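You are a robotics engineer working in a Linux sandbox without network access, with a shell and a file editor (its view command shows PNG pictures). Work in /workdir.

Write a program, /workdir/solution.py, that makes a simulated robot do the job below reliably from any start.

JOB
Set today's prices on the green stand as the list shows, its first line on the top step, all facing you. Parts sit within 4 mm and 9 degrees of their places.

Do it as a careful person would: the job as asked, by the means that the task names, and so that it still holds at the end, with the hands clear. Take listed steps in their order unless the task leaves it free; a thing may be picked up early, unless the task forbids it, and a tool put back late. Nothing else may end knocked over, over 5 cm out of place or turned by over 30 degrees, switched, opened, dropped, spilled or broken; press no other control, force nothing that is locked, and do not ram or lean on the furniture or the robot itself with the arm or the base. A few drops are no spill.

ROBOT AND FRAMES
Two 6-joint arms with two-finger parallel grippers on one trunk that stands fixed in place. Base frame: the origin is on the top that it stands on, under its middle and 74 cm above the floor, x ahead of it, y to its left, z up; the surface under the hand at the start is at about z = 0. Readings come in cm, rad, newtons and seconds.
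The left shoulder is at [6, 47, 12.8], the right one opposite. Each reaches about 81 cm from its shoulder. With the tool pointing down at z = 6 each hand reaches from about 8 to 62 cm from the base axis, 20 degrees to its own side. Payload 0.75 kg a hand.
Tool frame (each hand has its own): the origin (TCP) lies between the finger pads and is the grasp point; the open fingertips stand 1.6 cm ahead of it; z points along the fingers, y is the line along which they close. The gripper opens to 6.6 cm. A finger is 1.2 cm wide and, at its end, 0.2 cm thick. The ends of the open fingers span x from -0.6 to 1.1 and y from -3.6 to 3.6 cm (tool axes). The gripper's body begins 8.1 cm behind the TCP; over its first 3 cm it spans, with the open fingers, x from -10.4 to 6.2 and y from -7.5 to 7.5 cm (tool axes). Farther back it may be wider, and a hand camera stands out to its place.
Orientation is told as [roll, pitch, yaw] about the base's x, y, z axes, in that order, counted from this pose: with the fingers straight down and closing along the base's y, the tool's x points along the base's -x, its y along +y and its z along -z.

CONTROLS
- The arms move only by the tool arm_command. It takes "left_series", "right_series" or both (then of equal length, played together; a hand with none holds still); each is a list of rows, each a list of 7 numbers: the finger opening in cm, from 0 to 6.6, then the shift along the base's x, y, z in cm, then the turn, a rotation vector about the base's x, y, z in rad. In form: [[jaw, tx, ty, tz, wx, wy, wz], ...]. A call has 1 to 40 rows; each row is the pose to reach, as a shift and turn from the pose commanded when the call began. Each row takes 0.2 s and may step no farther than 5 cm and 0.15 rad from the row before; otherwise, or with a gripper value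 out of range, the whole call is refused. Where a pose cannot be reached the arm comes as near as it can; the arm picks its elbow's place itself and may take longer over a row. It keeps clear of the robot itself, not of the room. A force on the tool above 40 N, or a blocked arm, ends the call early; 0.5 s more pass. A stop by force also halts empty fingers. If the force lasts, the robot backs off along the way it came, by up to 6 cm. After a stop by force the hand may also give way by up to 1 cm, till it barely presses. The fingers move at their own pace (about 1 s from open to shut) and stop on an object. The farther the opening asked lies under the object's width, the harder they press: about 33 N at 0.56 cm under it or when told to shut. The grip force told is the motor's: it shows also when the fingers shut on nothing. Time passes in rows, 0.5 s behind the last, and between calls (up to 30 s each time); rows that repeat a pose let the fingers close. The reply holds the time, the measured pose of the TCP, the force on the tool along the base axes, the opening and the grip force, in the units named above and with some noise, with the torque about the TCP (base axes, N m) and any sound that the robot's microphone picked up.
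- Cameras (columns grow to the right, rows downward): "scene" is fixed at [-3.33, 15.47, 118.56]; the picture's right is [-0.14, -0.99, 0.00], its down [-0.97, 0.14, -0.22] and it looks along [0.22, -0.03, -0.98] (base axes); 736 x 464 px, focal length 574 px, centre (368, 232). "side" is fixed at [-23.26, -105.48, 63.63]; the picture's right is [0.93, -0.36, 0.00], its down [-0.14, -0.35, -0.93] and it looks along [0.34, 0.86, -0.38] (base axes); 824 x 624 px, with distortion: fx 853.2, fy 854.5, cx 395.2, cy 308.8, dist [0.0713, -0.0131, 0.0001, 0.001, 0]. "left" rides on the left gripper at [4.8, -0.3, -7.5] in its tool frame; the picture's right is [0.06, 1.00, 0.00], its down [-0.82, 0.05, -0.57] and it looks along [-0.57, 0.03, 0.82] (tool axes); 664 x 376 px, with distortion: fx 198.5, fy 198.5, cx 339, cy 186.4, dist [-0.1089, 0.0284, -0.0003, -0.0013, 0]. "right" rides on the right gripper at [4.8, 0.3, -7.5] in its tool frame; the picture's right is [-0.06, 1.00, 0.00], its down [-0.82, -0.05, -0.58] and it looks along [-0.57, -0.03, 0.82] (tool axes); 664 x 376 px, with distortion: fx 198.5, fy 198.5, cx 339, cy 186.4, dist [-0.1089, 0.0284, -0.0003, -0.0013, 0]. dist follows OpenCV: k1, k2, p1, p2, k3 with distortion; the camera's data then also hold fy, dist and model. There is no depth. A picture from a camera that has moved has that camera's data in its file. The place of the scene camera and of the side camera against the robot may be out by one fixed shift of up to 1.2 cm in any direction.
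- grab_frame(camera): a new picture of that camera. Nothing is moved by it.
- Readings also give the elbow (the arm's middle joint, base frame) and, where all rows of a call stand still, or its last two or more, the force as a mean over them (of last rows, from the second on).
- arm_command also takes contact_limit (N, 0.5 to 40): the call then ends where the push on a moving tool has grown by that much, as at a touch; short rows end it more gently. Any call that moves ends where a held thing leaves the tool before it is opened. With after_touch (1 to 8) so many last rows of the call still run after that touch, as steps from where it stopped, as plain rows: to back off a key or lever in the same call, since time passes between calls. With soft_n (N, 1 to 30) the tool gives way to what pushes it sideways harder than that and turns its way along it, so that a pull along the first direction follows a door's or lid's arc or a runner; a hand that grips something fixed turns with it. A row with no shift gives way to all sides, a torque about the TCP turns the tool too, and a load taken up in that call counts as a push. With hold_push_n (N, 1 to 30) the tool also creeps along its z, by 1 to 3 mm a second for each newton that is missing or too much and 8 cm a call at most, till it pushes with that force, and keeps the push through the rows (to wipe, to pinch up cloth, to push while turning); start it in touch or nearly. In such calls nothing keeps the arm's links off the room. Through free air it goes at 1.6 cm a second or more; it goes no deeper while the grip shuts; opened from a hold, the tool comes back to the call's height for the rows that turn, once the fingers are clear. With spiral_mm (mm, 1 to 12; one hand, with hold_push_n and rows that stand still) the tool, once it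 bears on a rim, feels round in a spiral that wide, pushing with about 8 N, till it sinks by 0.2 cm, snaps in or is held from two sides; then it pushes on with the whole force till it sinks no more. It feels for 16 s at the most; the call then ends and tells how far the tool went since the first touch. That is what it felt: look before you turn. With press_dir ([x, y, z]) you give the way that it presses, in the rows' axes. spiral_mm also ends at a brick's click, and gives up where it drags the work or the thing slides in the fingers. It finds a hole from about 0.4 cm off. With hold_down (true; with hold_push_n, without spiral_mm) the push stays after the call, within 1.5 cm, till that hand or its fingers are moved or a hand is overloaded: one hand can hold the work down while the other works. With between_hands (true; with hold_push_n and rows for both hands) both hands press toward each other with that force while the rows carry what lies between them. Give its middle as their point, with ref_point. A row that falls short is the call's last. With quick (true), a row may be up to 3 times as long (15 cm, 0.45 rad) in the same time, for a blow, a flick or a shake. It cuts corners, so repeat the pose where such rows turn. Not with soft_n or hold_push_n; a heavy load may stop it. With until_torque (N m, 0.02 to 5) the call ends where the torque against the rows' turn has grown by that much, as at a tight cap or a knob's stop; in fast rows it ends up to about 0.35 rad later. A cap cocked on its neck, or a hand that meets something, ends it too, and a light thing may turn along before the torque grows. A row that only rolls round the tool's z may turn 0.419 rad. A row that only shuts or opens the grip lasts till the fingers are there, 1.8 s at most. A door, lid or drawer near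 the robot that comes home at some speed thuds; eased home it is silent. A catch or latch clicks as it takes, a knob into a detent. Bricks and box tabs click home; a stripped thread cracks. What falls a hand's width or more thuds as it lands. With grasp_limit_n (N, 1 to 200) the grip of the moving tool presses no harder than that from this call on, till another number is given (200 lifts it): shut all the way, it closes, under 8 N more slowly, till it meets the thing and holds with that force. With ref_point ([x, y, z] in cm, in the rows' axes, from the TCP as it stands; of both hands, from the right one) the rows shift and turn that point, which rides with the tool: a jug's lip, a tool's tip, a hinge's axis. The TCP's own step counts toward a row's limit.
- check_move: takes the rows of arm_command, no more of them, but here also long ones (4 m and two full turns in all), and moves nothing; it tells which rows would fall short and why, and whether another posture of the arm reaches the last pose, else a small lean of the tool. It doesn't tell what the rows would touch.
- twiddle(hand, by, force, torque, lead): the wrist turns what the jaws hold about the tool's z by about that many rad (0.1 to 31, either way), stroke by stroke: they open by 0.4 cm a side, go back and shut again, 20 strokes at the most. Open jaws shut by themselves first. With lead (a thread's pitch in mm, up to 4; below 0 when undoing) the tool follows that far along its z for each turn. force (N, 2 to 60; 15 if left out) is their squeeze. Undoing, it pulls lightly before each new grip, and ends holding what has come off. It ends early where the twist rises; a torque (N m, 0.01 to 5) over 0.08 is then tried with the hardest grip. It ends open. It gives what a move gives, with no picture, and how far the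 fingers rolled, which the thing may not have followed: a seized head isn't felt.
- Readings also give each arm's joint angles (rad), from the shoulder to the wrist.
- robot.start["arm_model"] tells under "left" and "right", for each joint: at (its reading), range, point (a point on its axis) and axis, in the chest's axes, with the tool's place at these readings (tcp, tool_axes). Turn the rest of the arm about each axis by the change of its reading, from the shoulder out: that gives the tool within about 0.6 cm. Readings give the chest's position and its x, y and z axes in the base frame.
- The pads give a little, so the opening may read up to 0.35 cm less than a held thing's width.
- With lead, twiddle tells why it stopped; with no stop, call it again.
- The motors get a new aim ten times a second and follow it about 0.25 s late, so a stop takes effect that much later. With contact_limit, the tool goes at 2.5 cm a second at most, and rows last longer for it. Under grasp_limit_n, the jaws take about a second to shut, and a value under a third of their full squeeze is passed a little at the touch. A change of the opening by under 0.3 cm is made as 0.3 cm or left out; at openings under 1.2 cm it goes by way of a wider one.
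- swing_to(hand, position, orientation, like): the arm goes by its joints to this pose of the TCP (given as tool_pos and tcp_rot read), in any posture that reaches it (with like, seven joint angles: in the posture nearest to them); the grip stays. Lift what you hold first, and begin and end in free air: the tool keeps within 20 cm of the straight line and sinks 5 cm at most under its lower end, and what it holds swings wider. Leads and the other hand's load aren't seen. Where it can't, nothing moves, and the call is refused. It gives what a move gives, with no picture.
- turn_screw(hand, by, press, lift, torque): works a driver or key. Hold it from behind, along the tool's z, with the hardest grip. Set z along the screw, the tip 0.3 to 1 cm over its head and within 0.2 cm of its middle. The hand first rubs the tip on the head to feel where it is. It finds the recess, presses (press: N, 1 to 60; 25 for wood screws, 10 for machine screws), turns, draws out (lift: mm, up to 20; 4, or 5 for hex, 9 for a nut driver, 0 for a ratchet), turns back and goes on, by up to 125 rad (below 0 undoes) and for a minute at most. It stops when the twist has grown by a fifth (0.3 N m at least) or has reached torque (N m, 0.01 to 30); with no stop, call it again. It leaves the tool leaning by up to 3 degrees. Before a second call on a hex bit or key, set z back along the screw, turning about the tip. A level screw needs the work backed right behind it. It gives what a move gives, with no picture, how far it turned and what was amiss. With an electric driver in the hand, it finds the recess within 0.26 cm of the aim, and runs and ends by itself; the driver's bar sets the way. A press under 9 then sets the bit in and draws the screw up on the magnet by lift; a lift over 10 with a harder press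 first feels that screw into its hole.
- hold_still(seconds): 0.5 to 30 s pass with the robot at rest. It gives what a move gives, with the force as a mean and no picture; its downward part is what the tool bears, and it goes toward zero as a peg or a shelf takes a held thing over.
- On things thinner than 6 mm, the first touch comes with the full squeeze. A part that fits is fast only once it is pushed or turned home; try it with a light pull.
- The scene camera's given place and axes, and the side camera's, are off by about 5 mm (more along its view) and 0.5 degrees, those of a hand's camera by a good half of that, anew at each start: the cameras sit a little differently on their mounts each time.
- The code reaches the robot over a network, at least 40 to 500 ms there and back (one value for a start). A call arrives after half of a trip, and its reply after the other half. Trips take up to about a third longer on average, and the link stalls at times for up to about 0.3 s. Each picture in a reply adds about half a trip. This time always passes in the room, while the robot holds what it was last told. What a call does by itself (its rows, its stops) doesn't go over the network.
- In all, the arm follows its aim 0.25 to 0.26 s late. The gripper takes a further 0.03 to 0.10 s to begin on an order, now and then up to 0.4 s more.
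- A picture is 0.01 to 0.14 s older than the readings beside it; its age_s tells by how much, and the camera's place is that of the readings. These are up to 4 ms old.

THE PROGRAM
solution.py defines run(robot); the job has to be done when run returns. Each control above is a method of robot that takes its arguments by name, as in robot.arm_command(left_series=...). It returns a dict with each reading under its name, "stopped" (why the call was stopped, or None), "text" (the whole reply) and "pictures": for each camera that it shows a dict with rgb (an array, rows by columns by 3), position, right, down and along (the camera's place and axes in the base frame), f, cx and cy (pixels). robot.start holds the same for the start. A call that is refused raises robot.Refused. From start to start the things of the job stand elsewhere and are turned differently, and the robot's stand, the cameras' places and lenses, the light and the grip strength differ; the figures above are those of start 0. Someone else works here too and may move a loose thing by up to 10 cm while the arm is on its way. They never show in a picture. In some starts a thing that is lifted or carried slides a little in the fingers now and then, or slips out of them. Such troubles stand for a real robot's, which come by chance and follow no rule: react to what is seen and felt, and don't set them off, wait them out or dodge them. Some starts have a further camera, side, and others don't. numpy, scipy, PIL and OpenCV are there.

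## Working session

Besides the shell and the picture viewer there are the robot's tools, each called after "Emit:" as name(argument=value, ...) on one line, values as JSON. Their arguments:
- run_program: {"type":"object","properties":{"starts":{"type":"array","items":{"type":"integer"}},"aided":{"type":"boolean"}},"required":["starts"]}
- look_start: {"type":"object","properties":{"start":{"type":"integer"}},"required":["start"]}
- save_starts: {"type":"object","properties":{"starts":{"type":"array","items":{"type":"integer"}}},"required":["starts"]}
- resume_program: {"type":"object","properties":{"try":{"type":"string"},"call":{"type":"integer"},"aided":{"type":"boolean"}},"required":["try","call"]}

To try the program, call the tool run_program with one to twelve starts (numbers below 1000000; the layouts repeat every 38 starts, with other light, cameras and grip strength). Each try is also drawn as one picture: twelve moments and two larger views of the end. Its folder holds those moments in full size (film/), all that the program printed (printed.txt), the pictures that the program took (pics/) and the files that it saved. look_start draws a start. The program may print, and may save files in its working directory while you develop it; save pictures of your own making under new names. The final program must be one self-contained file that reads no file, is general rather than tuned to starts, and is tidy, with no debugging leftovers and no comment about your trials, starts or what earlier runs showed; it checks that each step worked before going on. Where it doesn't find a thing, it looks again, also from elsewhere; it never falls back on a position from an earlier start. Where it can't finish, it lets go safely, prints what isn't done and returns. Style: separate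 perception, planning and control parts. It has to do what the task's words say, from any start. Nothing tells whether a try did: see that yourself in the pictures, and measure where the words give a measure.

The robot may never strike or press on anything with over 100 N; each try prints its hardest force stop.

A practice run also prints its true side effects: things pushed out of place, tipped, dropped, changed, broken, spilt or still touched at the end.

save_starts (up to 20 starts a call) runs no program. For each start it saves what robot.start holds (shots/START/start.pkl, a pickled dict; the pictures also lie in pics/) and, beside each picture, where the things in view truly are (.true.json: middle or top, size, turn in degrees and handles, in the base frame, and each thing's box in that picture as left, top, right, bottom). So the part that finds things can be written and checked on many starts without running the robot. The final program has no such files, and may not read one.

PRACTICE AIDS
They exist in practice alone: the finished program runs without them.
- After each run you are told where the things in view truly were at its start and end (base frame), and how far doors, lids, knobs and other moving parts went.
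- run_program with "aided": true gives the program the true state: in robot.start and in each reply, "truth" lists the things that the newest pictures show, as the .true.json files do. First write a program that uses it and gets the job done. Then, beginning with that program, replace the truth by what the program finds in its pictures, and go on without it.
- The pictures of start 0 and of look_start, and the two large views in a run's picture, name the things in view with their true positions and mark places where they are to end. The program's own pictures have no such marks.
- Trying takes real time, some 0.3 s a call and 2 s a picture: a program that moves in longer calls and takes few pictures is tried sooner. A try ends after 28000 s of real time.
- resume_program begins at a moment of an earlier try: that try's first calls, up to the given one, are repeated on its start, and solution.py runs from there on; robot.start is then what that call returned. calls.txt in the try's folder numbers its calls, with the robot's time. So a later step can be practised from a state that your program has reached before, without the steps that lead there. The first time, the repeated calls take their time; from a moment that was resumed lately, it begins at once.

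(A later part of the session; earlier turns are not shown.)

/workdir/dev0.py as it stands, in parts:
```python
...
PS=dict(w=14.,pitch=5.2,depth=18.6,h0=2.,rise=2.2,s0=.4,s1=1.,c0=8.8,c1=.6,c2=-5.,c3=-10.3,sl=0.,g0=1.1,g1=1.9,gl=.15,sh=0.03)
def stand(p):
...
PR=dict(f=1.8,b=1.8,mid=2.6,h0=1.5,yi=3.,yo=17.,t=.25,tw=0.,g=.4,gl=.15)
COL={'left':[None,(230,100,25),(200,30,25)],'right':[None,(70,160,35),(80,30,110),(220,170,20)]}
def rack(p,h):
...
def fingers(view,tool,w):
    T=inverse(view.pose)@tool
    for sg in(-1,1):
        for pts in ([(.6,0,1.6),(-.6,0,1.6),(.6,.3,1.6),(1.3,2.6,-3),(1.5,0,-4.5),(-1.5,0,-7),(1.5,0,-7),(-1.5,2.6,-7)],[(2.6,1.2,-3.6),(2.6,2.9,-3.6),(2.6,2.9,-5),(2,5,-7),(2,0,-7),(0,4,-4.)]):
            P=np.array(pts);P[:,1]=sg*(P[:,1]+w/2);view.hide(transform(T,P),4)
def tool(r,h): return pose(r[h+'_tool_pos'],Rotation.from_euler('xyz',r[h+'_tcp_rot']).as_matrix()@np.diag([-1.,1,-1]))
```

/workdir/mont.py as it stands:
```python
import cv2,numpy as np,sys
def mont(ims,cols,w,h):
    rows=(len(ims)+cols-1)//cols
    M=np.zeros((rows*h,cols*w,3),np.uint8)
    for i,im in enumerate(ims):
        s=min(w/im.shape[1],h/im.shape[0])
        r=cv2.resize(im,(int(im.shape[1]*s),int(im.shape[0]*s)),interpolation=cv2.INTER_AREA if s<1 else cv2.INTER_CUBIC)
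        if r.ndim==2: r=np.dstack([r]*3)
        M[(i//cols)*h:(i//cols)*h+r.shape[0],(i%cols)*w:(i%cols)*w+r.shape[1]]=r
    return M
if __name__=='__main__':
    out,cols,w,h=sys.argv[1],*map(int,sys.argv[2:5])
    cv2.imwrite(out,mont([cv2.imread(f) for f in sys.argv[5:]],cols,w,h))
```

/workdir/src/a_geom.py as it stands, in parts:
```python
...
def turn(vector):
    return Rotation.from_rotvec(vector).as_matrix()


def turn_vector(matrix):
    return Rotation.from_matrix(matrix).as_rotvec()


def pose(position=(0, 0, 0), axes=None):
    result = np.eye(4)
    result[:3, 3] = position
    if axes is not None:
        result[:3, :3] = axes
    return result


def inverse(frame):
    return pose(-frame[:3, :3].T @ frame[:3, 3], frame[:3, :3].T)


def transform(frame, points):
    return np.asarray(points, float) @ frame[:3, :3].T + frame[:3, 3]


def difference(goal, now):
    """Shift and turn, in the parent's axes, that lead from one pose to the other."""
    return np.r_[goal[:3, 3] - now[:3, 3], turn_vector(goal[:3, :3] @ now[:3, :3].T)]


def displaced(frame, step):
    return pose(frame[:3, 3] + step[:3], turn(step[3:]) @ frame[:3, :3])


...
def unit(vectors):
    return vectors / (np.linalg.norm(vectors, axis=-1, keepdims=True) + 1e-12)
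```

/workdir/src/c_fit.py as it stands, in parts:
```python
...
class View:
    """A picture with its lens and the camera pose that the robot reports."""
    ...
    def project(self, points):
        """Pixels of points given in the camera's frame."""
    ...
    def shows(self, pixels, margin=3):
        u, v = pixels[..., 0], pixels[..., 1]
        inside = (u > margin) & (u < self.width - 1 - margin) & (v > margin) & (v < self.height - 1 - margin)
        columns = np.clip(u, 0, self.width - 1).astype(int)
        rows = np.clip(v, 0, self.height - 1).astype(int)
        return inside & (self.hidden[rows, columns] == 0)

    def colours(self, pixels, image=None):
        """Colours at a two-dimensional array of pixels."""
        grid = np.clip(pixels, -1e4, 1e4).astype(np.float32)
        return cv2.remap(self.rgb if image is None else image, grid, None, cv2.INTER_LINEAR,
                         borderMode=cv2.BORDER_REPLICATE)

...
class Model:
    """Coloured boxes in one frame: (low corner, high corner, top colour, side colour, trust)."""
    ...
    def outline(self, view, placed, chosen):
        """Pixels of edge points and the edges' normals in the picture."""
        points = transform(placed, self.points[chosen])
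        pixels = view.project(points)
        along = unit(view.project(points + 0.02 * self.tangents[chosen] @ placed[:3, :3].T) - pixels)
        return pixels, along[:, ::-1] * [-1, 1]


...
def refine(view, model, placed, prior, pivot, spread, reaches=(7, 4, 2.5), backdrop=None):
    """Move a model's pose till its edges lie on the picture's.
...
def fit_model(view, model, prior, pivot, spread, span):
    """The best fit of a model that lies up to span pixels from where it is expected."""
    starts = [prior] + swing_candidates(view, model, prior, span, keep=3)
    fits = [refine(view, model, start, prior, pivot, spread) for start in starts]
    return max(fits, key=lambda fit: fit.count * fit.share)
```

```bash
cd /workdir; cat > t5.py <<'E'
from dev0 import *
from scipy.optimize import least_squares
from scipy.sparse import lil_matrix
data=[]
for run,sh in(('003_start0',0),('004_start1',5),('004_start31',-10)):
    log=pickle.load(open(f'runs/{run}/log.pkl','rb'))
    S=Model(stand(PS));RK={h:Model(rack(PR,h)) for h in COL};RP={'left':pose([15.8,26.5+sh,0]),'right':pose([15.8,-16.5+sh,0])}
    SP=pose([14.8,5+sh,0]);n=0
    for k,a,r in log:
        if k!='grab': last=r;continue
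        if a=='scene':continue
        T=tool(last,a)
        if abs(T[1,3])>45 or T[2,3]>27: continue
        if n and np.linalg.norm(T[:3,3]-n[0])<2.5: continue
        n=[T[:3,3]]
        v=View(r['pictures'][a]);fingers(v,T,last[a+'_gripper_width'])
        kind='s' if -10<T[1,3]-sh<20 else a
        M,P=(S,SP) if kind=='s' else (RK[a],RP[a])
        f=fit_model(v,M,inverse(v.pose)@P,(inverse(P)@T)[:3,3],[2,2,1,.08,.08,.1],36)
        if f.share>.45: data.append([kind,v,f.placed])
        else: print('bad',run,a,T[:3,3],f.share)
def bundle(items,P,build,free):
    for it in range(4):
        obs=[]
        for d in items:
            M=Model(build(P,d[0]));f=refine(d[1],M,d[2],d[2],np.array([8,0,4.]),[3,3,3,.3,.3,.3],(5,3));d[2]=f.placed;obs.append((M,f))
        def res(x):
            Q=dict(P);Q.update(zip(free,x));out=[];cache={}
            for j,(d,(M,f)) in enumerate(zip(items,obs)):
                if d[0] not in cache:
                    B=build(Q,d[0]);cache[d[0]]=np.array([b[0] for b in B]),np.array([b[1] for b in B])
                lo,hi=cache[d[0]];o=M.owners[f.chosen]
                X=lo[o]+M.shares[f.chosen]*(hi-lo)[o];s=x[len(free)+6*j:][:6]
                px=d[1].project(transform(d[2]@pose(s[:3],turn(s[3:])),X))
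                out.append(np.sum((px-f.obs[0])*f.obs[1],1)*(f.obs[2]>0))
            return np.concatenate(out)
        x0=np.r_[[P[k] for k in free],np.zeros(6*len(items))]
        x=x0
        for _ in range(4):
            r=res(x);J=np.zeros((len(r),len(x)));own=np.concatenate([np.full(len(f.chosen),j) for j,(M,f) in enumerate(obs)])
            for k in range(len(free)): e=np.zeros(len(x));e[k]=1e-4;J[:,k]=(res(x+e)-r)/1e-4
            for k in range(6): e=np.zeros(len(x));e[len(free)+k::6]=1e-5;J[np.arange(len(r)),len(free)+6*own+k]=(res(x+e)-r)/1e-5
            w=1/(1+(r/[1.5,1,.6,.5][it])**2);H=(J.T*w)@J+1e-3*np.eye(len(x));x=x-np.linalg.solve(H,(J.T*w)@r)
        P.update(zip(free,x))
        for j,d in enumerate(items): s=x[len(free)+6*j:][:6];d[2]=d[2]@pose(s[:3],turn(s[3:]))
    print({k:round(float(P[k]),3) for k in P},np.median(np.abs(r[r!=0])),np.round([f.share for M,f in obs],2))
bundle([d for d in data if d[0]=='s'],PS,lambda P,k:stand(P),[k for k in PS if k not in('pitch',)])
bundle([d for d in data if d[0]!='s'],PR,rack,list(PR))
E
python3 t5.py; cd runs/004_start1/pics; ls *.png | head -24 | tr '\n' ' '
```

```text
bad 004_start1 left [24.77  2.78 16.12] 0.4
{'w': 13.863, 'pitch': 5.2, 'depth': 18.737, 'h0': 2.32, 'rise': 2.099, 's0': 0.375, 's1': 0.911, 'c0': 8.417, 'c1': 0.489, 'c2': -5.059, 'c3': -10.204, 'sl': 0.069, 'g0': 1.134, 'g1': 2.007, 'gl': 0.177, 'sh': 0.028} 0.19901210330250385 [0.76 0.8  0.84 0.82 0.84 0.84 0.86 0.88 0.82 0.73 0.8  0.76 0.83 0.81 0.82 0.79 0.83 0.83 0.85 0.86 0.85 0.89 0.82 0.8  0.83 0.86 0.8  0.84 0.88 0.86 0.82
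 0.83 0.81 0.86 0.84 0.85 0.87 0.85 0.89 0.84 0.81 0.87]
{'f': 1.597, 'b': 1.641, 'mid': 2.701, 'h0': 1.394, 'yi': 2.995, 'yo': 16.969, 't': 0.247, 'tw': -0.024, 'g': 0.411, 'gl': 0.257} 0.19948732824780524 [0.7  0.69 0.76 0.77 0.73 0.79 0.69 0.68 0.83 0.82 0.91 0.87 0.89 0.87 0.81 0.75 0.83 0.84 0.92 0.91 0.94 0.87 0.73 0.78]
000_left.png 000_right.png 000_scene.png 000_side.png 004_left.png 005_scene.png 007_left.png 009_left.png 010_scene.png 014_left.png 015_right.png 017_left.png 018_right.png 020_left.png 021_right.png 024_left.png 025_right.png 027_left.png 028_right.png 031_left.png 032_right.png 034_left.png 035_right.png 037_left.png 
```

```bash
cd /workdir; cat >> dev0.py <<'E'
PS.update({'w': 13.863, 'pitch': 5.2, 'depth': 18.737, 'h0': 2.2, 'rise': 2.099, 's0': 0.375, 's1': 0.911, 'c0': 8.417, 'c1': 0.489, 'c2': -5.059, 'c3': -10.204, 'sl': 0.069, 'g0': 1.134, 'g1': 2.007, 'gl': 0.177, 'sh': 0.028})
PR.update({'f': 1.6, 'b': 1.6, 'mid': 2.7, 'h0': 1.4,'gl':.25})
E
sed -i "s/if k not in('pitch',)//; s/^bundle(\[d for d in data if d\[0\]!='s'\].*//; s/,np.round(\[f.share for M,f in obs\],2)//" t5.py; python3 t5.py
cat > t6.py <<'E'
from dev0 import *
from scipy.optimize import least_squares
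S=Model(stand(PS));RK={h:Model(rack(PR,h)) for h in COL};out=[]
for i in list(range(39))+[41]:
    s=pickle.load(open(f'shots/{i}/start.pkl','rb'))
    sh=[t for t in json.load(open(f'shots/{i}/pics/000_scene.true.json'))['things'] if t['name']=='tomato card'][0]['centre'][1]-38.5
    RP={'left':pose([15.8,26.5+sh,0]),'right':pose([15.8,-16.5+sh,0])};SP=pose([14.8,5+sh,0]);O=[];V=[]
    for j,c in enumerate(('scene','side')):
        v=View(s['pictures'][c]);V.append(v)
        for k,M,P in (('s',S,SP),('left',RK['left'],RP['left']),('right',RK['right'],RP['right'])):
            f=fit_model(v,M,inverse(v.pose)@P,[8,0,4],[2,2,1,.02,.02,.1],24)
            if f.share>.45: O.append((j,k,M,f))
    def res(x):
        r=[]
        for j,k,M,f in O:
            X=M.points[f.chosen]
            if k=='s': X=X*x[15];X[:,2]+=x[16]*(X[:,2]>.5);P=SP@pose([x[12],x[13],0],turn([0,0,x[14]]))
            else: P=RP[k]
            px=V[j].project(transform(inverse(displaced(V[j].pose,x[6*j:6*j+6]))@P,X));r.append(np.sum((px-f.obs[0])*f.obs[1],1)*f.matched)
        return np.concatenate(r+[x[:12]/np.tile([1,1,1,.01,.01,.01],2)])
    x=least_squares(res,np.r_[np.zeros(15),1,0],loss='soft_l1',f_scale=.4).x
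    c=transform(pose([14.8+x[12],5+x[13],0],turn([0,0,x[14]])),[9.4,0,0])
    out.append(np.r_[c[:2],np.degrees(x[14]),x[15:],x[:3],np.degrees(x[3:6])])
out=np.array(out);print(np.median(out,0));print(out.std(0));print(out.min(0));print(out.max(0))
E
python3 t6.py;cd runs/004_start1/pics; python3 ../../../mont.py /workdir/v/a.png 3 664 376 004_left.png 007_left.png 009_left.png 024_left.png 037_left.png 038_right.png
```

```text
{'w': 13.973, 'pitch': 5.254, 'depth': 18.923, 'h0': 2.441, 'rise': 2.088, 's0': 0.381, 's1': 0.922, 'c0': 8.483, 'c1': 0.499, 'c2': -5.095, 'c3': -10.285, 'sl': 0.088, 'g0': 1.147, 'g1': 2.026, 'gl': 0.198, 'sh': 0.035} 0.19834431141669062
[23.969  5.014  0.014  1.008 -0.117  0.382  0.109 -0.544  0.029  0.228 -0.146]
[0.021 0.021 0.029 0.002 0.038 0.536 0.444 0.683 0.282 0.346 0.281]
[23.916  4.974 -0.045  1.005 -0.192 -1.018 -0.81  -2.001 -0.699 -0.925 -0.595]
[24.004  5.063  0.081  1.011 -0.045  1.367  1.22   1.066  0.669  0.815  0.605]
```

View /workdir/v/a.png

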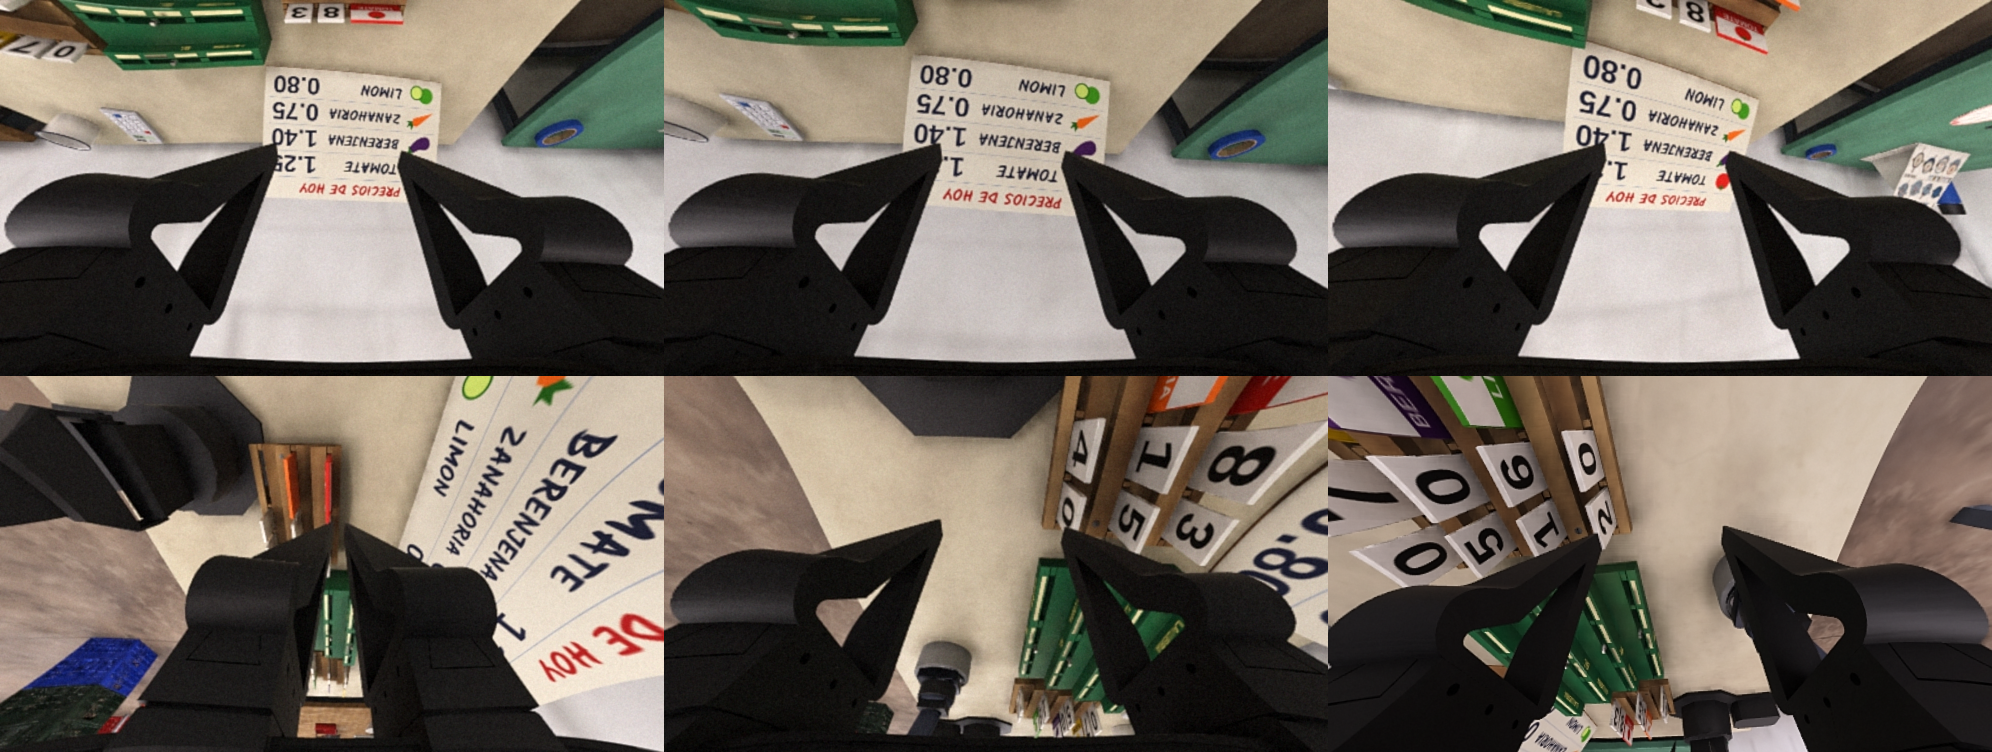

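```bash
cd /workdir; cat >> dev0.py <<'E'
PS.update({'w': 13.98, 'pitch': 5.24, 'depth': 18.88, 'h0': 2.1, 'rise': 2.11, 's0': 0.38, 's1': 0.92, 'c0': 8.5, 'c1': 0.5, 'c2': -5.1, 'c3': -10.3, 'sl': 0.085, 'g0': 1.145, 'g1': 2.02, 'gl': 0.2, 'sh': 0.03})
def fk(m,q):
    T=np.eye(4)
    for p,a,d in zip(m['point'],m['axis'],np.array(q)-m['at']):
        T=T@pose(p)@pose(axes=turn(unit(np.array(a))*d))@pose(-np.array(p))
    return pose([0,0,12.8])@T@pose(m['tcp'],turn(turn_vector(np.array(m['tool_axes']).T)))
J6=[0,1,3,4,5,6]
def jac(m,q):
    T=fk(m,q);return np.array([difference(fk(m,q+1e-5*np.eye(7)[k]),T)/1e-5 for k in J6]).T
def ik(m,T,q):
    q=np.array(q,float)
    for _ in range(6): q[J6]+=np.linalg.solve(jac(m,q),difference(T,fk(m,q)))
    return q
E
cat > t7.py <<'E'
from dev0 import *
np.set_printoptions(precision=2)
S=Model(stand(PS))
for run,sh,h in(('004_start1',5,'left'),('004_start31',-10,'left')):
    log=pickle.load(open(f'runs/{run}/log.pkl','rb'));m=log[0][2]['arm_model'][h];SP=pose([14.57,5+sh,0])
    C=tool(log[0][2],h);small=False
    for k,a,r in log:
        if k=='cmd':
            last=r
            if h+'_series' in a: d=np.array(a[h+'_series'][-1][1:]);C=displaced(C,d);small=0<np.linalg.norm(d)<.6
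        if k=='grab' and a==h and small:
            T=tool(last,h);v=View(r['pictures'][a]);fingers(v,T,6.6);q=np.array(last[h+'_joint angles'])
            f=fit_model(v,S,inverse(v.pose)@SP,(inverse(SP)@T)[:3,3],[2,2,1,.08,.08,.1],36)
            Tt=SP@inverse(f.placed)@inverse(v.pose)@T;e=difference(Tt,T)
            print(d[:3],T[:3,3],'lag',np.round((ik(m,C,q)-q)[J6]*1000).astype(int),'q',np.round(q[J6]*1000).astype(int),e[:3],np.degrees(e[3:]))
    print(difference(fk(m,q),T))
E
python3 t7.py
```

```text
[0.2 0.  0. ] [24.42 12.93 14.18] lag [  6   8   0 -14  -2   5] q [1073  122 1709    3 1302 -499] [0.31 0.79 0.37] [-0.26  2.53 -1.  ]
[0.2 0.  0. ] [24.43 12.98 14.05] lag [  3   7  -4 -14  -3   2] q [1072  126 1709    3 1304 -501] [0.32 0.79 0.37] [-0.3   2.54 -1.  ]
[0.2 0.  0. ] [24.61 13.06 13.95] lag [  2   9  -8 -14  -4   1] q [1068  127 1709    3 1306 -504] [0.3  0.8  0.38] [-0.27  2.55 -1.01]
[-0.2  0.   0. ] [24.61 13.06 13.96] lag [  7   6  -2 -14  -5   5] q [1068  127 1707    3 1306 -504] [0.3  0.8  0.37] [-0.26  2.54 -1.01]
[-0.2  0.   0. ] [24.52 13.02 13.98] lag [  9   3   2 -14  -6   9] q [1070  127 1707    3 1306 -503] [0.31 0.78 0.37] [-0.28  2.56 -1.01]
[-0.2  0.   0. ] [24.39 12.94 13.97] lag [ 11   0   6 -14  -7  10] q [1073  127 1707    3 1306 -499] [0.31 0.82 0.37] [-0.29  2.58 -1.  ]
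[-0.2  0.   0. ] [24.16 12.93 13.87] lag [  9  -3   7 -14  -8   9] q [1079  127 1710    3 1306 -494] [0.3  0.78 0.38] [-0.25  2.58 -1.  ]
[-0.2  0.   0. ] [23.96 12.92 13.81] lag [  9  -6   7 -14  -9   9] q [1084  127 1714    3 1306 -489] [0.31 0.78 0.4 ] [-0.25  2.56 -1.  ]
[0.  0.3 0. ] [23.82 13.16 13.48] lag [  5 -15   8 -14 -12   5] q [1084  127 1724    3 1306 -489] [0.29 0.77 0.39] [-0.26  2.57 -0.98]
[0.  0.3 0. ] [23.68 13.49 13.08] lag [  2 -23   5 -14 -12   3] q [1084  127 1738    3 1304 -490] [0.28 0.76 0.4 ] [-0.27  2.58 -0.95]
[ 0.  -0.3  0. ] [23.69 13.48 13.08] lag [  5 -15  -6 -14  -8   6] q [1084  127 1738    3 1302 -490] [0.27 0.76 0.4 ] [-0.27  2.59 -0.96]
[ 0.  -0.3  0. ] [23.78 13.26 13.31] lag [  9  -6  -9 -14  -5   9] q [1084  127 1730    3 1302 -489] [0.29 0.78 0.39] [-0.25  2.58 -0.95]
[ 0.  -0.3  0. ] [23.83 12.96 13.67] lag [ 10   2  -9 -14  -4  10] q [1087  127 1719    3 1304 -487] [0.28 0.77 0.39] [-0.25  2.56 -0.97]
[0.  0.  0.5] [23.82 12.86 14.02] lag [ 10  -2  -7 -14  -2   8] q [1087  127 1705    3 1318 -485] [0.31 0.78 0.38] [-0.24  2.57 -1.  ]
[0.  0.  0.5] [23.8  12.86 14.33] lag [ 10  -6  -9 -14  -1   8] q [1087  127 1695    3 1333 -485] [0.28 0.78 0.39] [-0.27  2.6  -1.01]
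[0.  0.  0.5] [23.81 12.93 14.57] lag [ 10 -10 -14 -14   0   8] q [1087  127 1688    3 1347 -485] [0.31 0.79 0.36] [-0.27  2.61 -1.05]
[ 0.   0.  -0.5] [23.81 12.78 14.63] lag [  8  -6   2 -14 -10   6] q [1089  127 1684    3 1342 -483] [0.29 0.76 0.37] [-0.24  2.58 -1.04]
[ 0.   0.  -0.5] [23.85 12.71 14.4 ] lag [  8  -2   5 -14 -10   6] q [1089  127 1693    3 1326 -483] [0.3  0.78 0.38] [-0.24  2.56 -1.02]
[ 0.   0.  -0.5] [23.86 12.72 14.07] lag [  8   2   7 -14 -12   6] q [1089  127 1703    3 1312 -483] [0.3  0.78 0.39] [-0.25  2.53 -1.  ]
[ 0.   0.  -0.5] [23.83 12.69 13.74] lag [  8   7   5 -14 -13   7] q [1089  127 1716    3 1297 -483] [0.29 0.79 0.38] [-0.22  2.52 -0.98]
[ 0.01  0.04  0.02 -0.   -0.    0.  ]
[0.2 0.  0. ] [24.06 -2.23 14.29] lag [  8  11  -6 -27 -11  10] q [1218  620  934    2 1580 -360] [0.26 0.05 0.3 ] [ 0.67 -1.77  2.3 ]
[0.2 0.  0. ] [24.14 -2.35 14.24] lag [  4   9  -5 -27 -10   6] q [1218  625  927    2 1581 -360] [0.26 0.05 0.31] [ 0.67 -1.77  2.31]
[0.2 0.  0. ] [24.34 -2.37 14.18] lag [  4   8  -4 -27  -7   6] q [1215  630  920    2 1581 -363] [0.26 0.04 0.3 ] [ 0.69 -1.79  2.33]
[-0.2  0.   0. ] [24.34 -2.37 14.18] lag [  7   4   2 -27 -10   9] q [1215  630  920    2 1581 -363] [0.25 0.05 0.3 ] [ 0.69 -1.8   2.33]
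[-0.2  0.   0. ] [24.31 -2.36 14.11] lag [ 11   1   5 -27 -12  13] q [1215  630  923    2 1581 -363] [0.26 0.04 0.31] [ 0.67 -1.79  2.32]
[-0.2  0.   0. ] [24.13 -2.31 13.85] lag [ 11  -2   3 -27 -12  14] q [1218  630  930    2 1578 -361] [0.25 0.05 0.31] [ 0.66 -1.8   2.3 ]
[-0.2  0.   0. ] [23.93 -2.36 13.76] lag [ 11  -5   5 -25 -12  13] q [1222  630  934    0 1576 -356] [0.26 0.03 0.32] [ 0.68 -1.85  2.28]
[-0.2  0.   0. ] [23.77 -2.34 13.59] lag [ 12  -9   6 -26 -12  14] q [1225  630  939    0 1574 -353] [0.27 0.03 0.32] [ 0.67 -1.85  2.27]
[0.  0.3 0. ] [23.72 -2.17 13.32] lag [ 10 -22  20 -25 -22  12] q [1225  630  948    0 1574 -353] [0.24 0.02 0.33] [ 0.72 -1.88  2.25]
[0.  0.3 0. ] [23.54 -1.75 12.59] lag [  8 -30   8 -25 -20  10] q [1225  625  983    0 1562 -353] [0.25 0.02 0.3 ] [ 0.67 -1.94  2.13]
[ 0.  -0.3  0. ] [23.59 -1.88 12.86] lag [ 10 -17  -6 -25 -12  12] q [1225  625  974    0 1564 -353] [0.23 0.04 0.32] [ 0.68 -1.88  2.18]
[ 0.  -0.3  0. ] [23.65 -2.15 13.59] lag [ 10  -2  -6 -26 -12  14] q [1227  623  951    0 1574 -353] [0.27 0.03 0.32] [ 0.67 -1.85  2.25]
[ 0.  -0.3  0. ] [23.69 -2.53 14.1 ] lag [  9   5  -3 -26 -11  13] q [1229  630  923    0 1583 -351] [0.25 0.05 0.32] [ 0.65 -1.8   2.32]
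[0.  0.  0.5] [23.6  -2.59 14.57] lag [  8   4  -1 -26 -13  11] q [1230  632  904    0 1602 -349] [0.26 0.03 0.33] [ 0.64 -1.82  2.4 ]
[0.  0.  0.5] [23.6  -2.57 14.97] lag [  8   5  -6 -26  -7  10] q [1230  632  890    0 1614 -349] [0.27 0.04 0.33] [ 0.59 -1.8   2.39]
[0.  0.  0.5] [23.55 -2.46 15.38] lag [  8   6 -13 -26  -5  10] q [1230  632  878    0 1630 -349] [0.3  0.02 0.31] [ 0.65 -1.8   2.46]
[ 0.   0.  -0.5] [23.59 -2.64 15.38] lag [  8   5   6 -26 -16  10] q [1230  632  878    0 1623 -349] [0.27 0.06 0.32] [ 0.59 -1.8   2.43]
[ 0.   0.  -0.5] [23.62 -2.64 14.82] lag [  8   4   8 -26 -17  11] q [1230  632  895    0 1606 -349] [0.28 0.05 0.33] [ 0.66 -1.8   2.42]
[ 0.   0.  -0.5] [23.58 -2.62 14.19] lag [  8   3   4 -26 -16   9] q [1230  632  916    0 1588 -347] [0.26 0.03 0.33] [ 0.66 -1.82  2.35]
[ 0.   0.  -0.5] [23.58 -2.67 13.88] lag [  8   3  10 -26 -21  10] q [1230  632  927    0 1576 -347] [0.23 0.04 0.33] [ 0.65 -1.83  2.31]
[ 0.02  0.04 -0.01 -0.    0.    0.  ]
```

```bash
cd /workdir; cat >> dev0.py <<'E'
def grav(m,q):
    T=np.eye(4);P=[];A=[]
    for p,a,d in zip(m['point'],m['axis'],np.array(q)-m['at']):
        P.append(transform(T,p));A.append(T[:3,:3]@a);T=T@pose(p)@pose(axes=turn(unit(np.array(a))*d))@pose(-np.array(p))
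    P=np.array(P)[J6];A=np.array(A)[J6]
    return np.array([sum(w*np.cross(P[k]-P[j],[0,0,-.098])@A[j] for k,w in((2,.7),(4,.6),(5,.8)) if k>j) for j in range(6)])
E
cat > t8.py <<'E'
from dev0 import *
np.set_printoptions(precision=1)
for run in('003_start0','004_start1','004_start31'):
  for h in('left','right'):
    log=pickle.load(open(f'runs/{run}/log.pkl','rb'));m=log[0][2]['arm_model'][h]
    C=pose(np.array(log[0][2][h+'_tool_pos'])+[0,0,.25],np.diag([-1.,1,-1]));q0=np.array(m['at']);D=[]
    for k,a,r in log:
        if k=='cmd' and h+'_series' in a:
            d=np.array(a[h+'_series'][-1][1:]);C1=displaced(C,d*.7);C2=displaced(C,d*.95);C=displaced(C,d);q=np.array(r[h+'_joint angles'])
            if q[3]>.4 and d.any():
                qc=ik(m,C,q);dq=(qc-ik(m,C1,q))[J6];dq2=(qc-ik(m,C2,q))[J6];small=np.linalg.norm(d)<.6
                ok=(np.abs(q-q0)[J6]>.0035) if small else (np.abs(dq)>.04)&(dq*dq2>0)
                D.append([(qc-q)[J6]*1000,np.sign(dq)*ok,grav(m,q),np.ones(6)*small])
            q0=q
    D=np.array(D);print(run,h)
    for j in range(6):
        l,s,t,sm=D[D[:,1,j]!=0][:,:,j].T
        A=np.c_[s,s*abs(t),t,s*0+1];x=np.linalg.lstsq(A,l,rcond=1e-3)[0];print('  ',j,len(l),x,'rms %.1f'%np.std(A@x-l),'tau',np.array([t.min(),t.max()]),end='\n' if j%2 else ' | ')
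E
python3 t8.py
cat > t9.py <<'E'
from dev0 import *
ims=[]
for f in('014_left','020_left','024_left','027_left'):
    im=cv2.imread(f'runs/004_start31/pics/'+sorted(x for x in __import__('os').listdir('runs/004_start31/pics') if x.endswith('right.png'))[len(ims)+1+(len(ims)>0)])[125:265,250:430]
    ims.append((255*(im/255.)**.5).astype(np.uint8))
cv2.imwrite('v/a.png',mont(ims,4,450,350))
E
python3 t9.py
```

```text
003_start0 left
   0 5 [2.4 0.  0.  6.5] rms 4.1 tau [0. 0.] |    1 7 [-143.7   65.9  -67.8  158.3] rms 1.4 tau [2.3 8.8]
   2 10 [-17.4   6.4   3.6 -18. ] rms 3.8 tau [3.8 4.1] |    3 1 [-3.2 -0.   0.  -3.2] rms 0.0 tau [-0. -0.]
   4 9 [   4.   170.  -170.   -11.5] rms 4.5 tau [-0.  0.] |    5 6 [4.3 0.  0.  6.8] rms 5.3 tau [0. 0.]
003_start0 right
   0 5 [1.4 0.  0.  6.2] rms 3.1 tau [0. 0.] |    1 8 [14.7  1.  -3.5 10.7] rms 3.9 tau [2.3 9.1]
   2 9 [-370.2   93.6  -57.9  245.4] rms 5.7 tau [3.9 4.1] | 
numpy/_core/_methods.py:222: RuntimeWarning: Degrees of freedom <= 0 for slice
  ret = _var(a, axis=axis, dtype=dtype, out=out, ddof=ddof,
numpy/_core/_methods.py:180: RuntimeWarning: invalid value encountered in divide
  arrmean = um.true_divide(arrmean, div, out=arrmean,
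numpy/_core/_methods.py:214: RuntimeWarning: invalid value encountered in scalar divide
  ret = ret.dtype.type(ret / rcount)
Traceback (most recent call last):
  File "/workdir/t8.py", line 18, in <module>
    A=np.c_[s,s*abs(t),t,s*0+1];x=np.linalg.lstsq(A,l,rcond=1e-3)[0];print('  ',j,len(l),x,'rms %.1f'%np.std(A@x-l),'tau',np.array([t.min(),t.max()]),end='\n' if j%2 else ' | ')
                                                                                                                                    ~~~~~^^
ValueError: zero-size array to reduction operation minimum which has no identity
```

View /workdir/v/a.png

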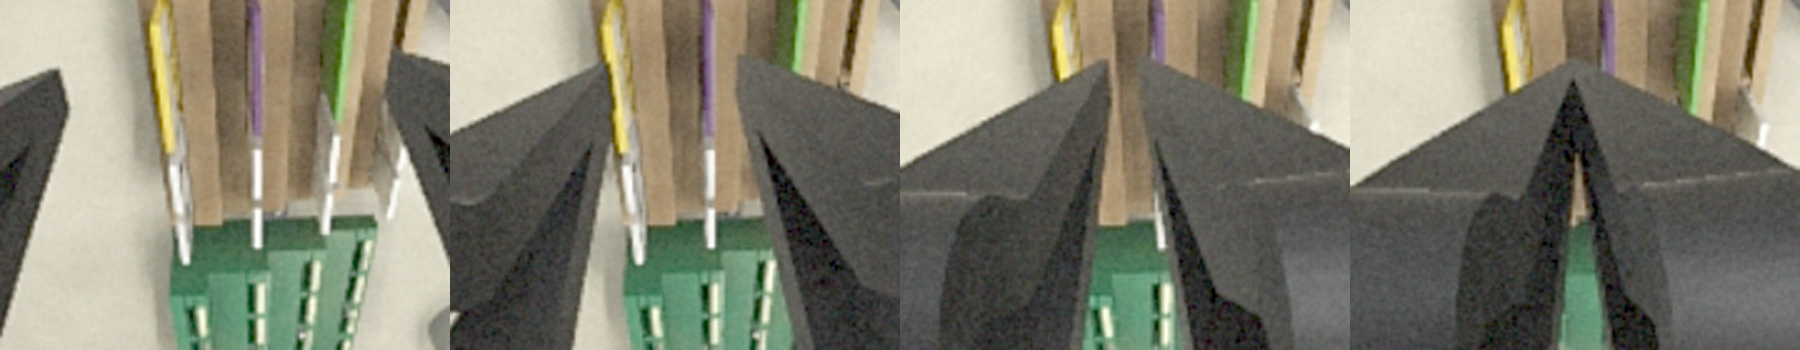

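```bash
cd /workdir; cat > t10.py <<'E'
from dev0 import *
from scipy.optimize import least_squares
class Wire(Model):
    def __init__(s,g,w):
        A,O,B,I=np.array([g[0],g[1],1.6]),np.array([g[2],g[3],-1.]),np.array([g[4],g[5],1.6]),np.array([g[6],g[7],-3.]);A2=np.array([g[0],g[8],1.6])
        P=[];T=[];S=[]
        for sg in(-1,1):
            for a,b,n in((O,A,14),(A2,B,6),(B,I,14)):
                a,b=[(p+[0,w/2,0])*[1,sg,1] for p in(a,b)]
                P.append(a+np.linspace(.12,.88,n)[:,None]*(b-a));T+= [unit(b-a)*sg]*n
        s.points=np.concatenate(P);s.tangents=np.array(T);s.owners=np.zeros(len(T),int);s.trust=np.ones(1)
    def edges(s,v,p,b=None): return np.arange(len(s.points)),np.ones((len(s.points),3))*SG
g=np.array([.6,.15,1.1,1.6,-.6,0,-1.3,.1,0.]);V=[]
for i in list(range(39))+[41]:
    s=pickle.load(open(f'shots/{i}/start.pkl','rb'))
    for h in('left','right'): v=View(s['pictures'][h]);V.append((v,inverse(v.pose)@tool(s,h),6.6,len(V)))
n=len(V)
for run in('003_start0','004_start1','004_start31'):
  for h in('left','right'):
    seen=set()
    for k,a,r in pickle.load(open(f'runs/{run}/log.pkl','rb')):
        if k!='grab': last=r
        if k=='start' or k=='grab' and a==h:
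            w=last[h+'_gripper_width']
            if round(w) not in seen and w>2: seen.add(round(w));v=View(r['pictures'][h]);V.append((v,inverse(v.pose)@tool(last,h),w,n))
    n+=1
for SG in(1,-1): print(SG,fit_model(V[0][0],Wire(g,6.6),V[0][1],np.zeros(3),[.4,.4,.4,.007,.007,.007],20).share)
SG=1
for it in range(4):
    F=[fit_model(v,Wire(g,w),T,np.zeros(3),[.4,.4,.4,.007,.007,.007],20) for v,T,w,j in V]
    def res(x):
        W={w:Wire(x[:9],w).points for w in set(a[2] for a in V)};S=x[9:].reshape(-1,6)
        return np.concatenate([np.sum((v.project(transform(T@pose(S[j,:3],turn(S[j,3:])),W[w]))-f.obs[0])*f.obs[1],1)*(f.obs[2]>0) for (v,T,w,j),f in zip(V,F)])
    x=np.r_[g,np.zeros(6*n)];own=np.repeat([a[3] for a in V],68);K=np.diag(np.r_[np.zeros(9)+1e-3,np.tile(1/np.array([.3,.3,.3,.005,.005,.005])**2,n)*.1])
    for wd in(30,10,3,1,.5):
        r=res(x);J=np.zeros((len(r),len(x)))
        for k in range(9): e=np.zeros(len(x));e[k]=1e-4;J[:,k]=(res(x+e)-r)/1e-4
        for k in range(6): e=np.zeros(len(x));e[9+k::6]=1e-5;J[np.arange(len(r)),9+6*own+k]=(res(x+e)-r)/1e-5
        w=1/(1+(r/wd)**2);x=x-np.linalg.solve((J.T*w)@J+K,(J.T*w)@r+K@x)
    g=x[:9];print(g,np.median(abs(r)),np.sort([f.share for f in F])[[0,1,2,10,40]],x[9:].reshape(-1,6).std(0),abs(x[9:].reshape(-1,6)).max(0))
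print([ (w,difference(inverse(T)@f.placed,np.eye(4))[:3].round(2)) for (v,T,w,j),f in zip(V,F)][-9:])
E
python3 t10.py
```

```text
1 0.8235294117647058
-1 0.16176470588235295
[ 0.78   0.141  1.333  1.11  -0.263  0.01  -1.682  0.357 -0.029] 0.09464705605963333 [0.529 0.529 0.588 0.721 0.779] [0.218 0.186 0.292 0.003 0.002 0.004] [0.536 0.579 0.697 0.012 0.006 0.012]
[ 0.776  0.173  1.314  1.235 -0.192 -0.018 -1.818  0.421 -0.014] 0.08427547890584514 [0.735 0.809 0.824 0.912 0.985] [0.224 0.186 0.309 0.003 0.002 0.004] [0.545 0.606 0.92  0.012 0.006 0.01 ]
[ 0.776  0.181  1.313  1.243 -0.19  -0.018 -1.825  0.424 -0.014] 0.08267750294280438 [0.779 0.809 0.809 0.912 1.   ] [0.224 0.186 0.309 0.004 0.003 0.004] [0.544 0.609 0.923 0.013 0.006 0.011]
[ 0.776  0.18   1.313  1.243 -0.19  -0.018 -1.825  0.424 -0.014] 0.08239444380692362 [0.779 0.809 0.809 0.912 1.   ] [0.224 0.186 0.309 0.004 0.002 0.004] [0.543 0.608 0.923 0.013 0.007 0.011]
[(6.59, array([-0.53, -0.48,  0.15])), (4.51, array([-0.55, -0.49,  0.21])), (2.51, array([-0.53, -0.49,  0.15])), (6.59, array([-0.05,  0.24,  0.37])), (4.49, array([-0.05,  0.24,  0.3 ])), (2.5, array([-0.04,  0.23,  0.27])), (6.59, array([-0.18, -0.09, -0.11])), (4.49, array([-0.17, -0.06, -0.17])), (2.5, array([-0.12, -0.01, -0.19]))]
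```

```bash
cd /workdir; cat > src/b_parts.py <<'E'

# =============================================================================
# The parts: sizes and rough colours of the pieces, the stand and the racks
#
# A fixture's frame has x from its front to its back and z up. A piece's frame sits in the middle
# of its foot, with y along its width and z up; its face looks along -x.
# =============================================================================

TABLE = np.array([170.0, 155.0, 120.0])
GREEN = ((25, 80, 42), (20, 64, 34))
WOOD = ((125, 88, 48), (100, 68, 38))
CREAM = (200, 190, 140)
WHITE = (215, 208, 200)

TILE_WIDTH, CARD_WIDTH, PIECE_HEIGHT, PIECE_THICKNESS = 4.0, 8.0, 6.0, 0.5
SLOT_GAP, SLOT_END_PLAY = 0.86, 0.2
STEPS = 4


class Piece:
    """A number tile or a produce card."""

    def __init__(self, width, colour=WHITE, scores=None):
        self.width = width
        self.colour = np.array(colour, float)
        self.scores = scores
        self.low = np.array([-PIECE_THICKNESS / 2, -width / 2, 0])
        self.high = np.array([PIECE_THICKNESS / 2, width / 2, PIECE_HEIGHT])

    def box(self, foot=(0, 0, 0), trust=1.0):
        return self.low + foot, self.high + foot, self.colour, 0.68 * self.colour, trust

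    def corners(self):
        return np.array(list(itertools.product(*zip(self.low, self.high))))


class Slot:
    """A pocket that holds one piece upright."""

    def __init__(self, fixture, row, column, mouth, width, depth):
        self.fixture, self.row, self.column = fixture, row, column
        self.mouth, self.width, self.depth = np.array(mouth, float), width, depth
        self.floor = self.mouth - [0, 0, depth]
        self.piece = None
        self.trust = 1.0

    def seat(self):
        """The pose, in the base frame, of a piece that sits here."""
        return self.fixture.pose @ pose(self.floor)

    def opening(self):
        half = np.array([SLOT_GAP / 2, self.width / 2 + SLOT_END_PLAY, 0.005])
        shade = 0.22 * np.array(self.fixture.colour)
        return self.mouth - half, self.mouth + half, shade, shade, 0.5


class Fixture:
    """The stand or a rack."""

    def __init__(self, name, colour):
        self.name, self.colour = name, colour
        self.steps, self.marks, self.slots = [], [], []
        self.pose = None

    def model(self):
        contents = [slot.opening() if slot.piece is None else slot.piece.box(slot.floor, slot.trust)
                    for slot in self.slots]
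        return Model(self.steps + self.marks + contents)


def make_stand():
    """Four steps, each with a card slot and three tile slots behind cream strips."""
    stand = Fixture("green stand", GREEN[0])
    columns = ((8.5, CARD_WIDTH), (0.5, TILE_WIDTH), (-5.1, TILE_WIDTH), (-10.3, TILE_WIDTH))
    for row in range(STEPS):
        front, top = 5.24 * row - 9.44, 2.1 + 2.11 * row
        stand.steps.append(([front, -13.98, 0], [min(front + 5.24, 9.44), 13.98, top], *GREEN, 1))
        for column, (y, width) in enumerate(columns):
            half = width / 2 + 0.085
            stand.marks.append(([front + 0.38, y - half, top], [front + 0.92, y + half, top + 0.03], CREAM, CREAM, 1))
            stand.slots.append(Slot(stand, row, column, [front + 1.58, y, top], width, 1.2))
    return stand


def make_rack(side):
    """Wooden steps, each with two tile slots and, at the outer end, a card slot."""
    rack = Fixture(side + " rack", WOOD[0])
    rows, outward = (3, 1) if side == "left" else (4, -1)
    columns = ((-7, TILE_WIDTH), (-2, TILE_WIDTH), (5, CARD_WIDTH))
    for row in range(rows):
        x, top = 5.2 * (row - (rows - 1) / 2), 1.4 + 1.2 * row
        front, back = x - (2.7 if row else 1.6), x + (2.5 if row < rows - 1 else 1.6)
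        rack.steps.append(([front, -10, 0], [back, 10, top], *WOOD, 1))
        for column, (y, width) in enumerate(columns):
            rack.slots.append(Slot(rack, row, column, [x, outward * y, top], width, 1.1))
    return rack

E
cat > src/d_find.py <<'E'

# =============================================================================
# Perception: the fingers and the fixtures
# =============================================================================

FINGER_OUTLINE = (((1.313, 1.243, -1.0), (0.776, 0.18, 1.6), 14),
                  ((0.776, -0.015, 1.6), (-0.19, -0.015, 1.6), 6),
                  ((-0.19, -0.015, 1.6), (-1.825, 0.424, -3.0), 14))
FINGER_HULLS = (((0.78, 0, 1.6), (-0.2, 0, 1.6), (0.78, 0.2, 1.6), (1.8, 2.2, -3.2), (1.6, 0.35, -3.2),
                 (-1.8, 0.42, -3), (-2, 0.5, -7), (1.5, 0.5, -7), (-1.5, 2.6, -7)),
                ((2.6, 1.2, -3.6), (2.6, 2.9, -3.6), (2.6, 2.9, -5), (2, 5, -7), (2, 0.6, -7), (0, 4, -4)))


def finger_points(points, opening, sign):
    return (np.array(points, float) + [0, opening / 2, 0]) * [1, sign, 1]


class FingerOutline(Model):
    """The dark fingertips as the hand's own camera sees them, in the tool frame."""

    def __init__(self, opening):
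        points, tangents = [], []
        for sign, (first, last, count) in itertools.product((-1, 1), FINGER_OUTLINE):
            first, last = finger_points([first, last], opening, sign)
            points.extend(first + np.linspace(0.12, 0.88, count)[:, None] * (last - first))
            tangents.extend([sign * unit(last - first)] * count)
        self.points, self.tangents = np.array(points), np.array(tangents)
        self.owners, self.trust = np.zeros(len(points), int), np.ones(1)

    def edges(self, view, placed, backdrop=None):
        return np.arange(len(self.points)), np.ones((len(self.points), 3))


def chroma(colours):
    """Two numbers for a colour that do not change with its brightness."""
    logs = np.log(np.asarray(colours, np.float32) + 8)
    return np.stack([logs[..., 0] - logs[..., 1], logs[..., 2] - logs[..., 1]], -1)


def find_fixture(view, fixture):
    """Search the table for a fixture by its colour, then by its edges: (pose, share of edges found)."""
    seen_from = inverse(view.pose)
    xs, ys = np.arange(8.0, 48.0), np.arange(-52.0, 53.0)
    places = np.stack(np.meshgrid(xs, ys, [0.0], indexing="ij"), -1).reshape(-1, 3)
    table = view.project(transform(seen_from, places))
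    table = table[view.shows(table)]
    if len(table) < 100:
        return None, 0.0
    cast = np.median(chroma(view.colours(table[None])[0]), 0) - chroma(TABLE)
    wanted = chroma(fixture.colour)
    tolerance = 0.6 * np.linalg.norm(wanted - chroma(TABLE))
    distance = np.linalg.norm(chroma(cv2.GaussianBlur(view.rgb, (0, 0), 1)) - cast - wanted, axis=2)
    likeness = np.exp(-(distance / tolerance) ** 4).astype(np.float32)

    inner = np.array([(x, y, high[2]) for low, high, *_ in fixture.steps
                      for x in np.linspace(low[0] + 0.7, high[0] - 0.7, 3)
                      for y in np.linspace(low[1] + 0.7, high[1] - 0.7, 7)])
    half = inner.max(0) + [2.2, 2.2, 0]
    rim = np.array([(a * half[0], b * half[1], (a + 1) / 2 * half[2])
                    for a in np.linspace(-1, 1, 7) for b in np.linspace(-1, 1, 7) if max(abs(a), abs(b)) == 1])
    candidates = []
    for yaw in np.radians(np.arange(-30, 31, 6)):
        axes = turn([0, 0, yaw])
        pixels = view.project(transform(seen_from, places[:, None] + np.vstack([inner, rim]) @ axes.T))
        values = view.colours(pixels, likeness) * view.shows(pixels)
        score = values[:, :len(inner)].mean(1) - 0.7 * values[:, len(inner):].mean(1)
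        grid = score.reshape(len(xs), len(ys))
        for index in np.flatnonzero((grid >= cv2.dilate(grid, np.ones((5, 5)))) & (grid > 0.12)):
            candidates.append((score[index], pose(places[index], axes)))
    candidates.sort(key=lambda item: -item[0])

    model, best, tried = fixture.model(), None, []
    for _, guess in candidates:
        if len(tried) < 8 and all(np.linalg.norm(guess[:3, 3] - other) > 2.5 for other in tried):
            tried.append(guess[:3, 3])
            fit = fit_model(view, model, seen_from @ guess, np.zeros(3), [3, 3, 0.7, 0.02, 0.02, 0.15], 16)
            if best is None or fit.count * fit.share > best.count * best.share:
                best = fit
    if best is None or best.count < 80:
        return None, 0.0
    found, eye = view.pose @ best.placed, view.pose[:3, 3]
    on_table = eye + (found[:3, 3] - eye) * eye[2] / (eye[2] - found[2, 3])
    return pose(on_table, turn([0, 0, turn_vector(found[:3, :3])[2]])), best.share

E
cat > devlib.py <<'E'
import glob,pickle,json,time,sys,os
for _f in sorted(glob.glob('/workdir/src/[a-y]_*.py')): exec(compile(open(_f).read(),_f,'exec'))
from mont import mont
np.set_printoptions(precision=2,suppress=True,linewidth=170)
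def draw(view,model,fit,s=2,im=None,g=.7):
    if im is None: im=cv2.resize((255*(view.rgb[...,::-1]/255)**g).astype(np.uint8),None,fx=s,fy=s,interpolation=cv2.INTER_CUBIC)
    if len(fit.chosen):
      px,_=model.outline(view,fit.placed,fit.chosen)
      for q,m in zip(px,fit.matched): cv2.circle(im,tuple(np.round((q+.5)*s-.5).astype(int)),1,(255,255,0) if m else (0,0,255),-1)
    return im
def shot(i):
    s=pickle.load(open(f'/workdir/shots/{i}/start.pkl','rb'))
    return s,[t for t in json.load(open(f'/workdir/shots/{i}/pics/000_scene.true.json'))['things'] if t['name']=='tomato card'][0]['centre'][1]-38.5
SHOTS=sorted(int(x) for x in os.listdir('/workdir/shots'))
E
cat > t11.py <<'E'
from devlib import *
for c in('scene','side'):
  O=[]
  for i in SHOTS:
    s,sh=shot(i);v=View(s['pictures'][c]);o=[];t=time.time()
    for F,p in((make_stand(),[24,5]),(make_rack('left'),[21,33.5]),(make_rack('right'),[23.6,-23.5])):
        if 'rack' in F.name:
            for sl in F.slots: sl.piece=Piece(sl.width);sl.trust=float(sl.width==4)
        P,q=find_fixture(v,F)
        o+=[99 if P is None else np.linalg.norm(P[:2,3]-p-[0,sh]),q]
    O.append(o)
    if max(o[::2])>2 and c=='scene': print(i,np.array(o))
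  O=np.array(O)
  for k in(0,2,4): g=O[:,k]<3;print(c,k,g.sum(),np.sort(O[g,k+1])[:4],np.sort(O[~g,k+1])[-4:],O[g,k].max(),time.time()-t)
E
python3 t11.py
```

```text
Still running in the background as job /tmp/bash_jobs.1000/bed90eabf878 (pid 1731).
```

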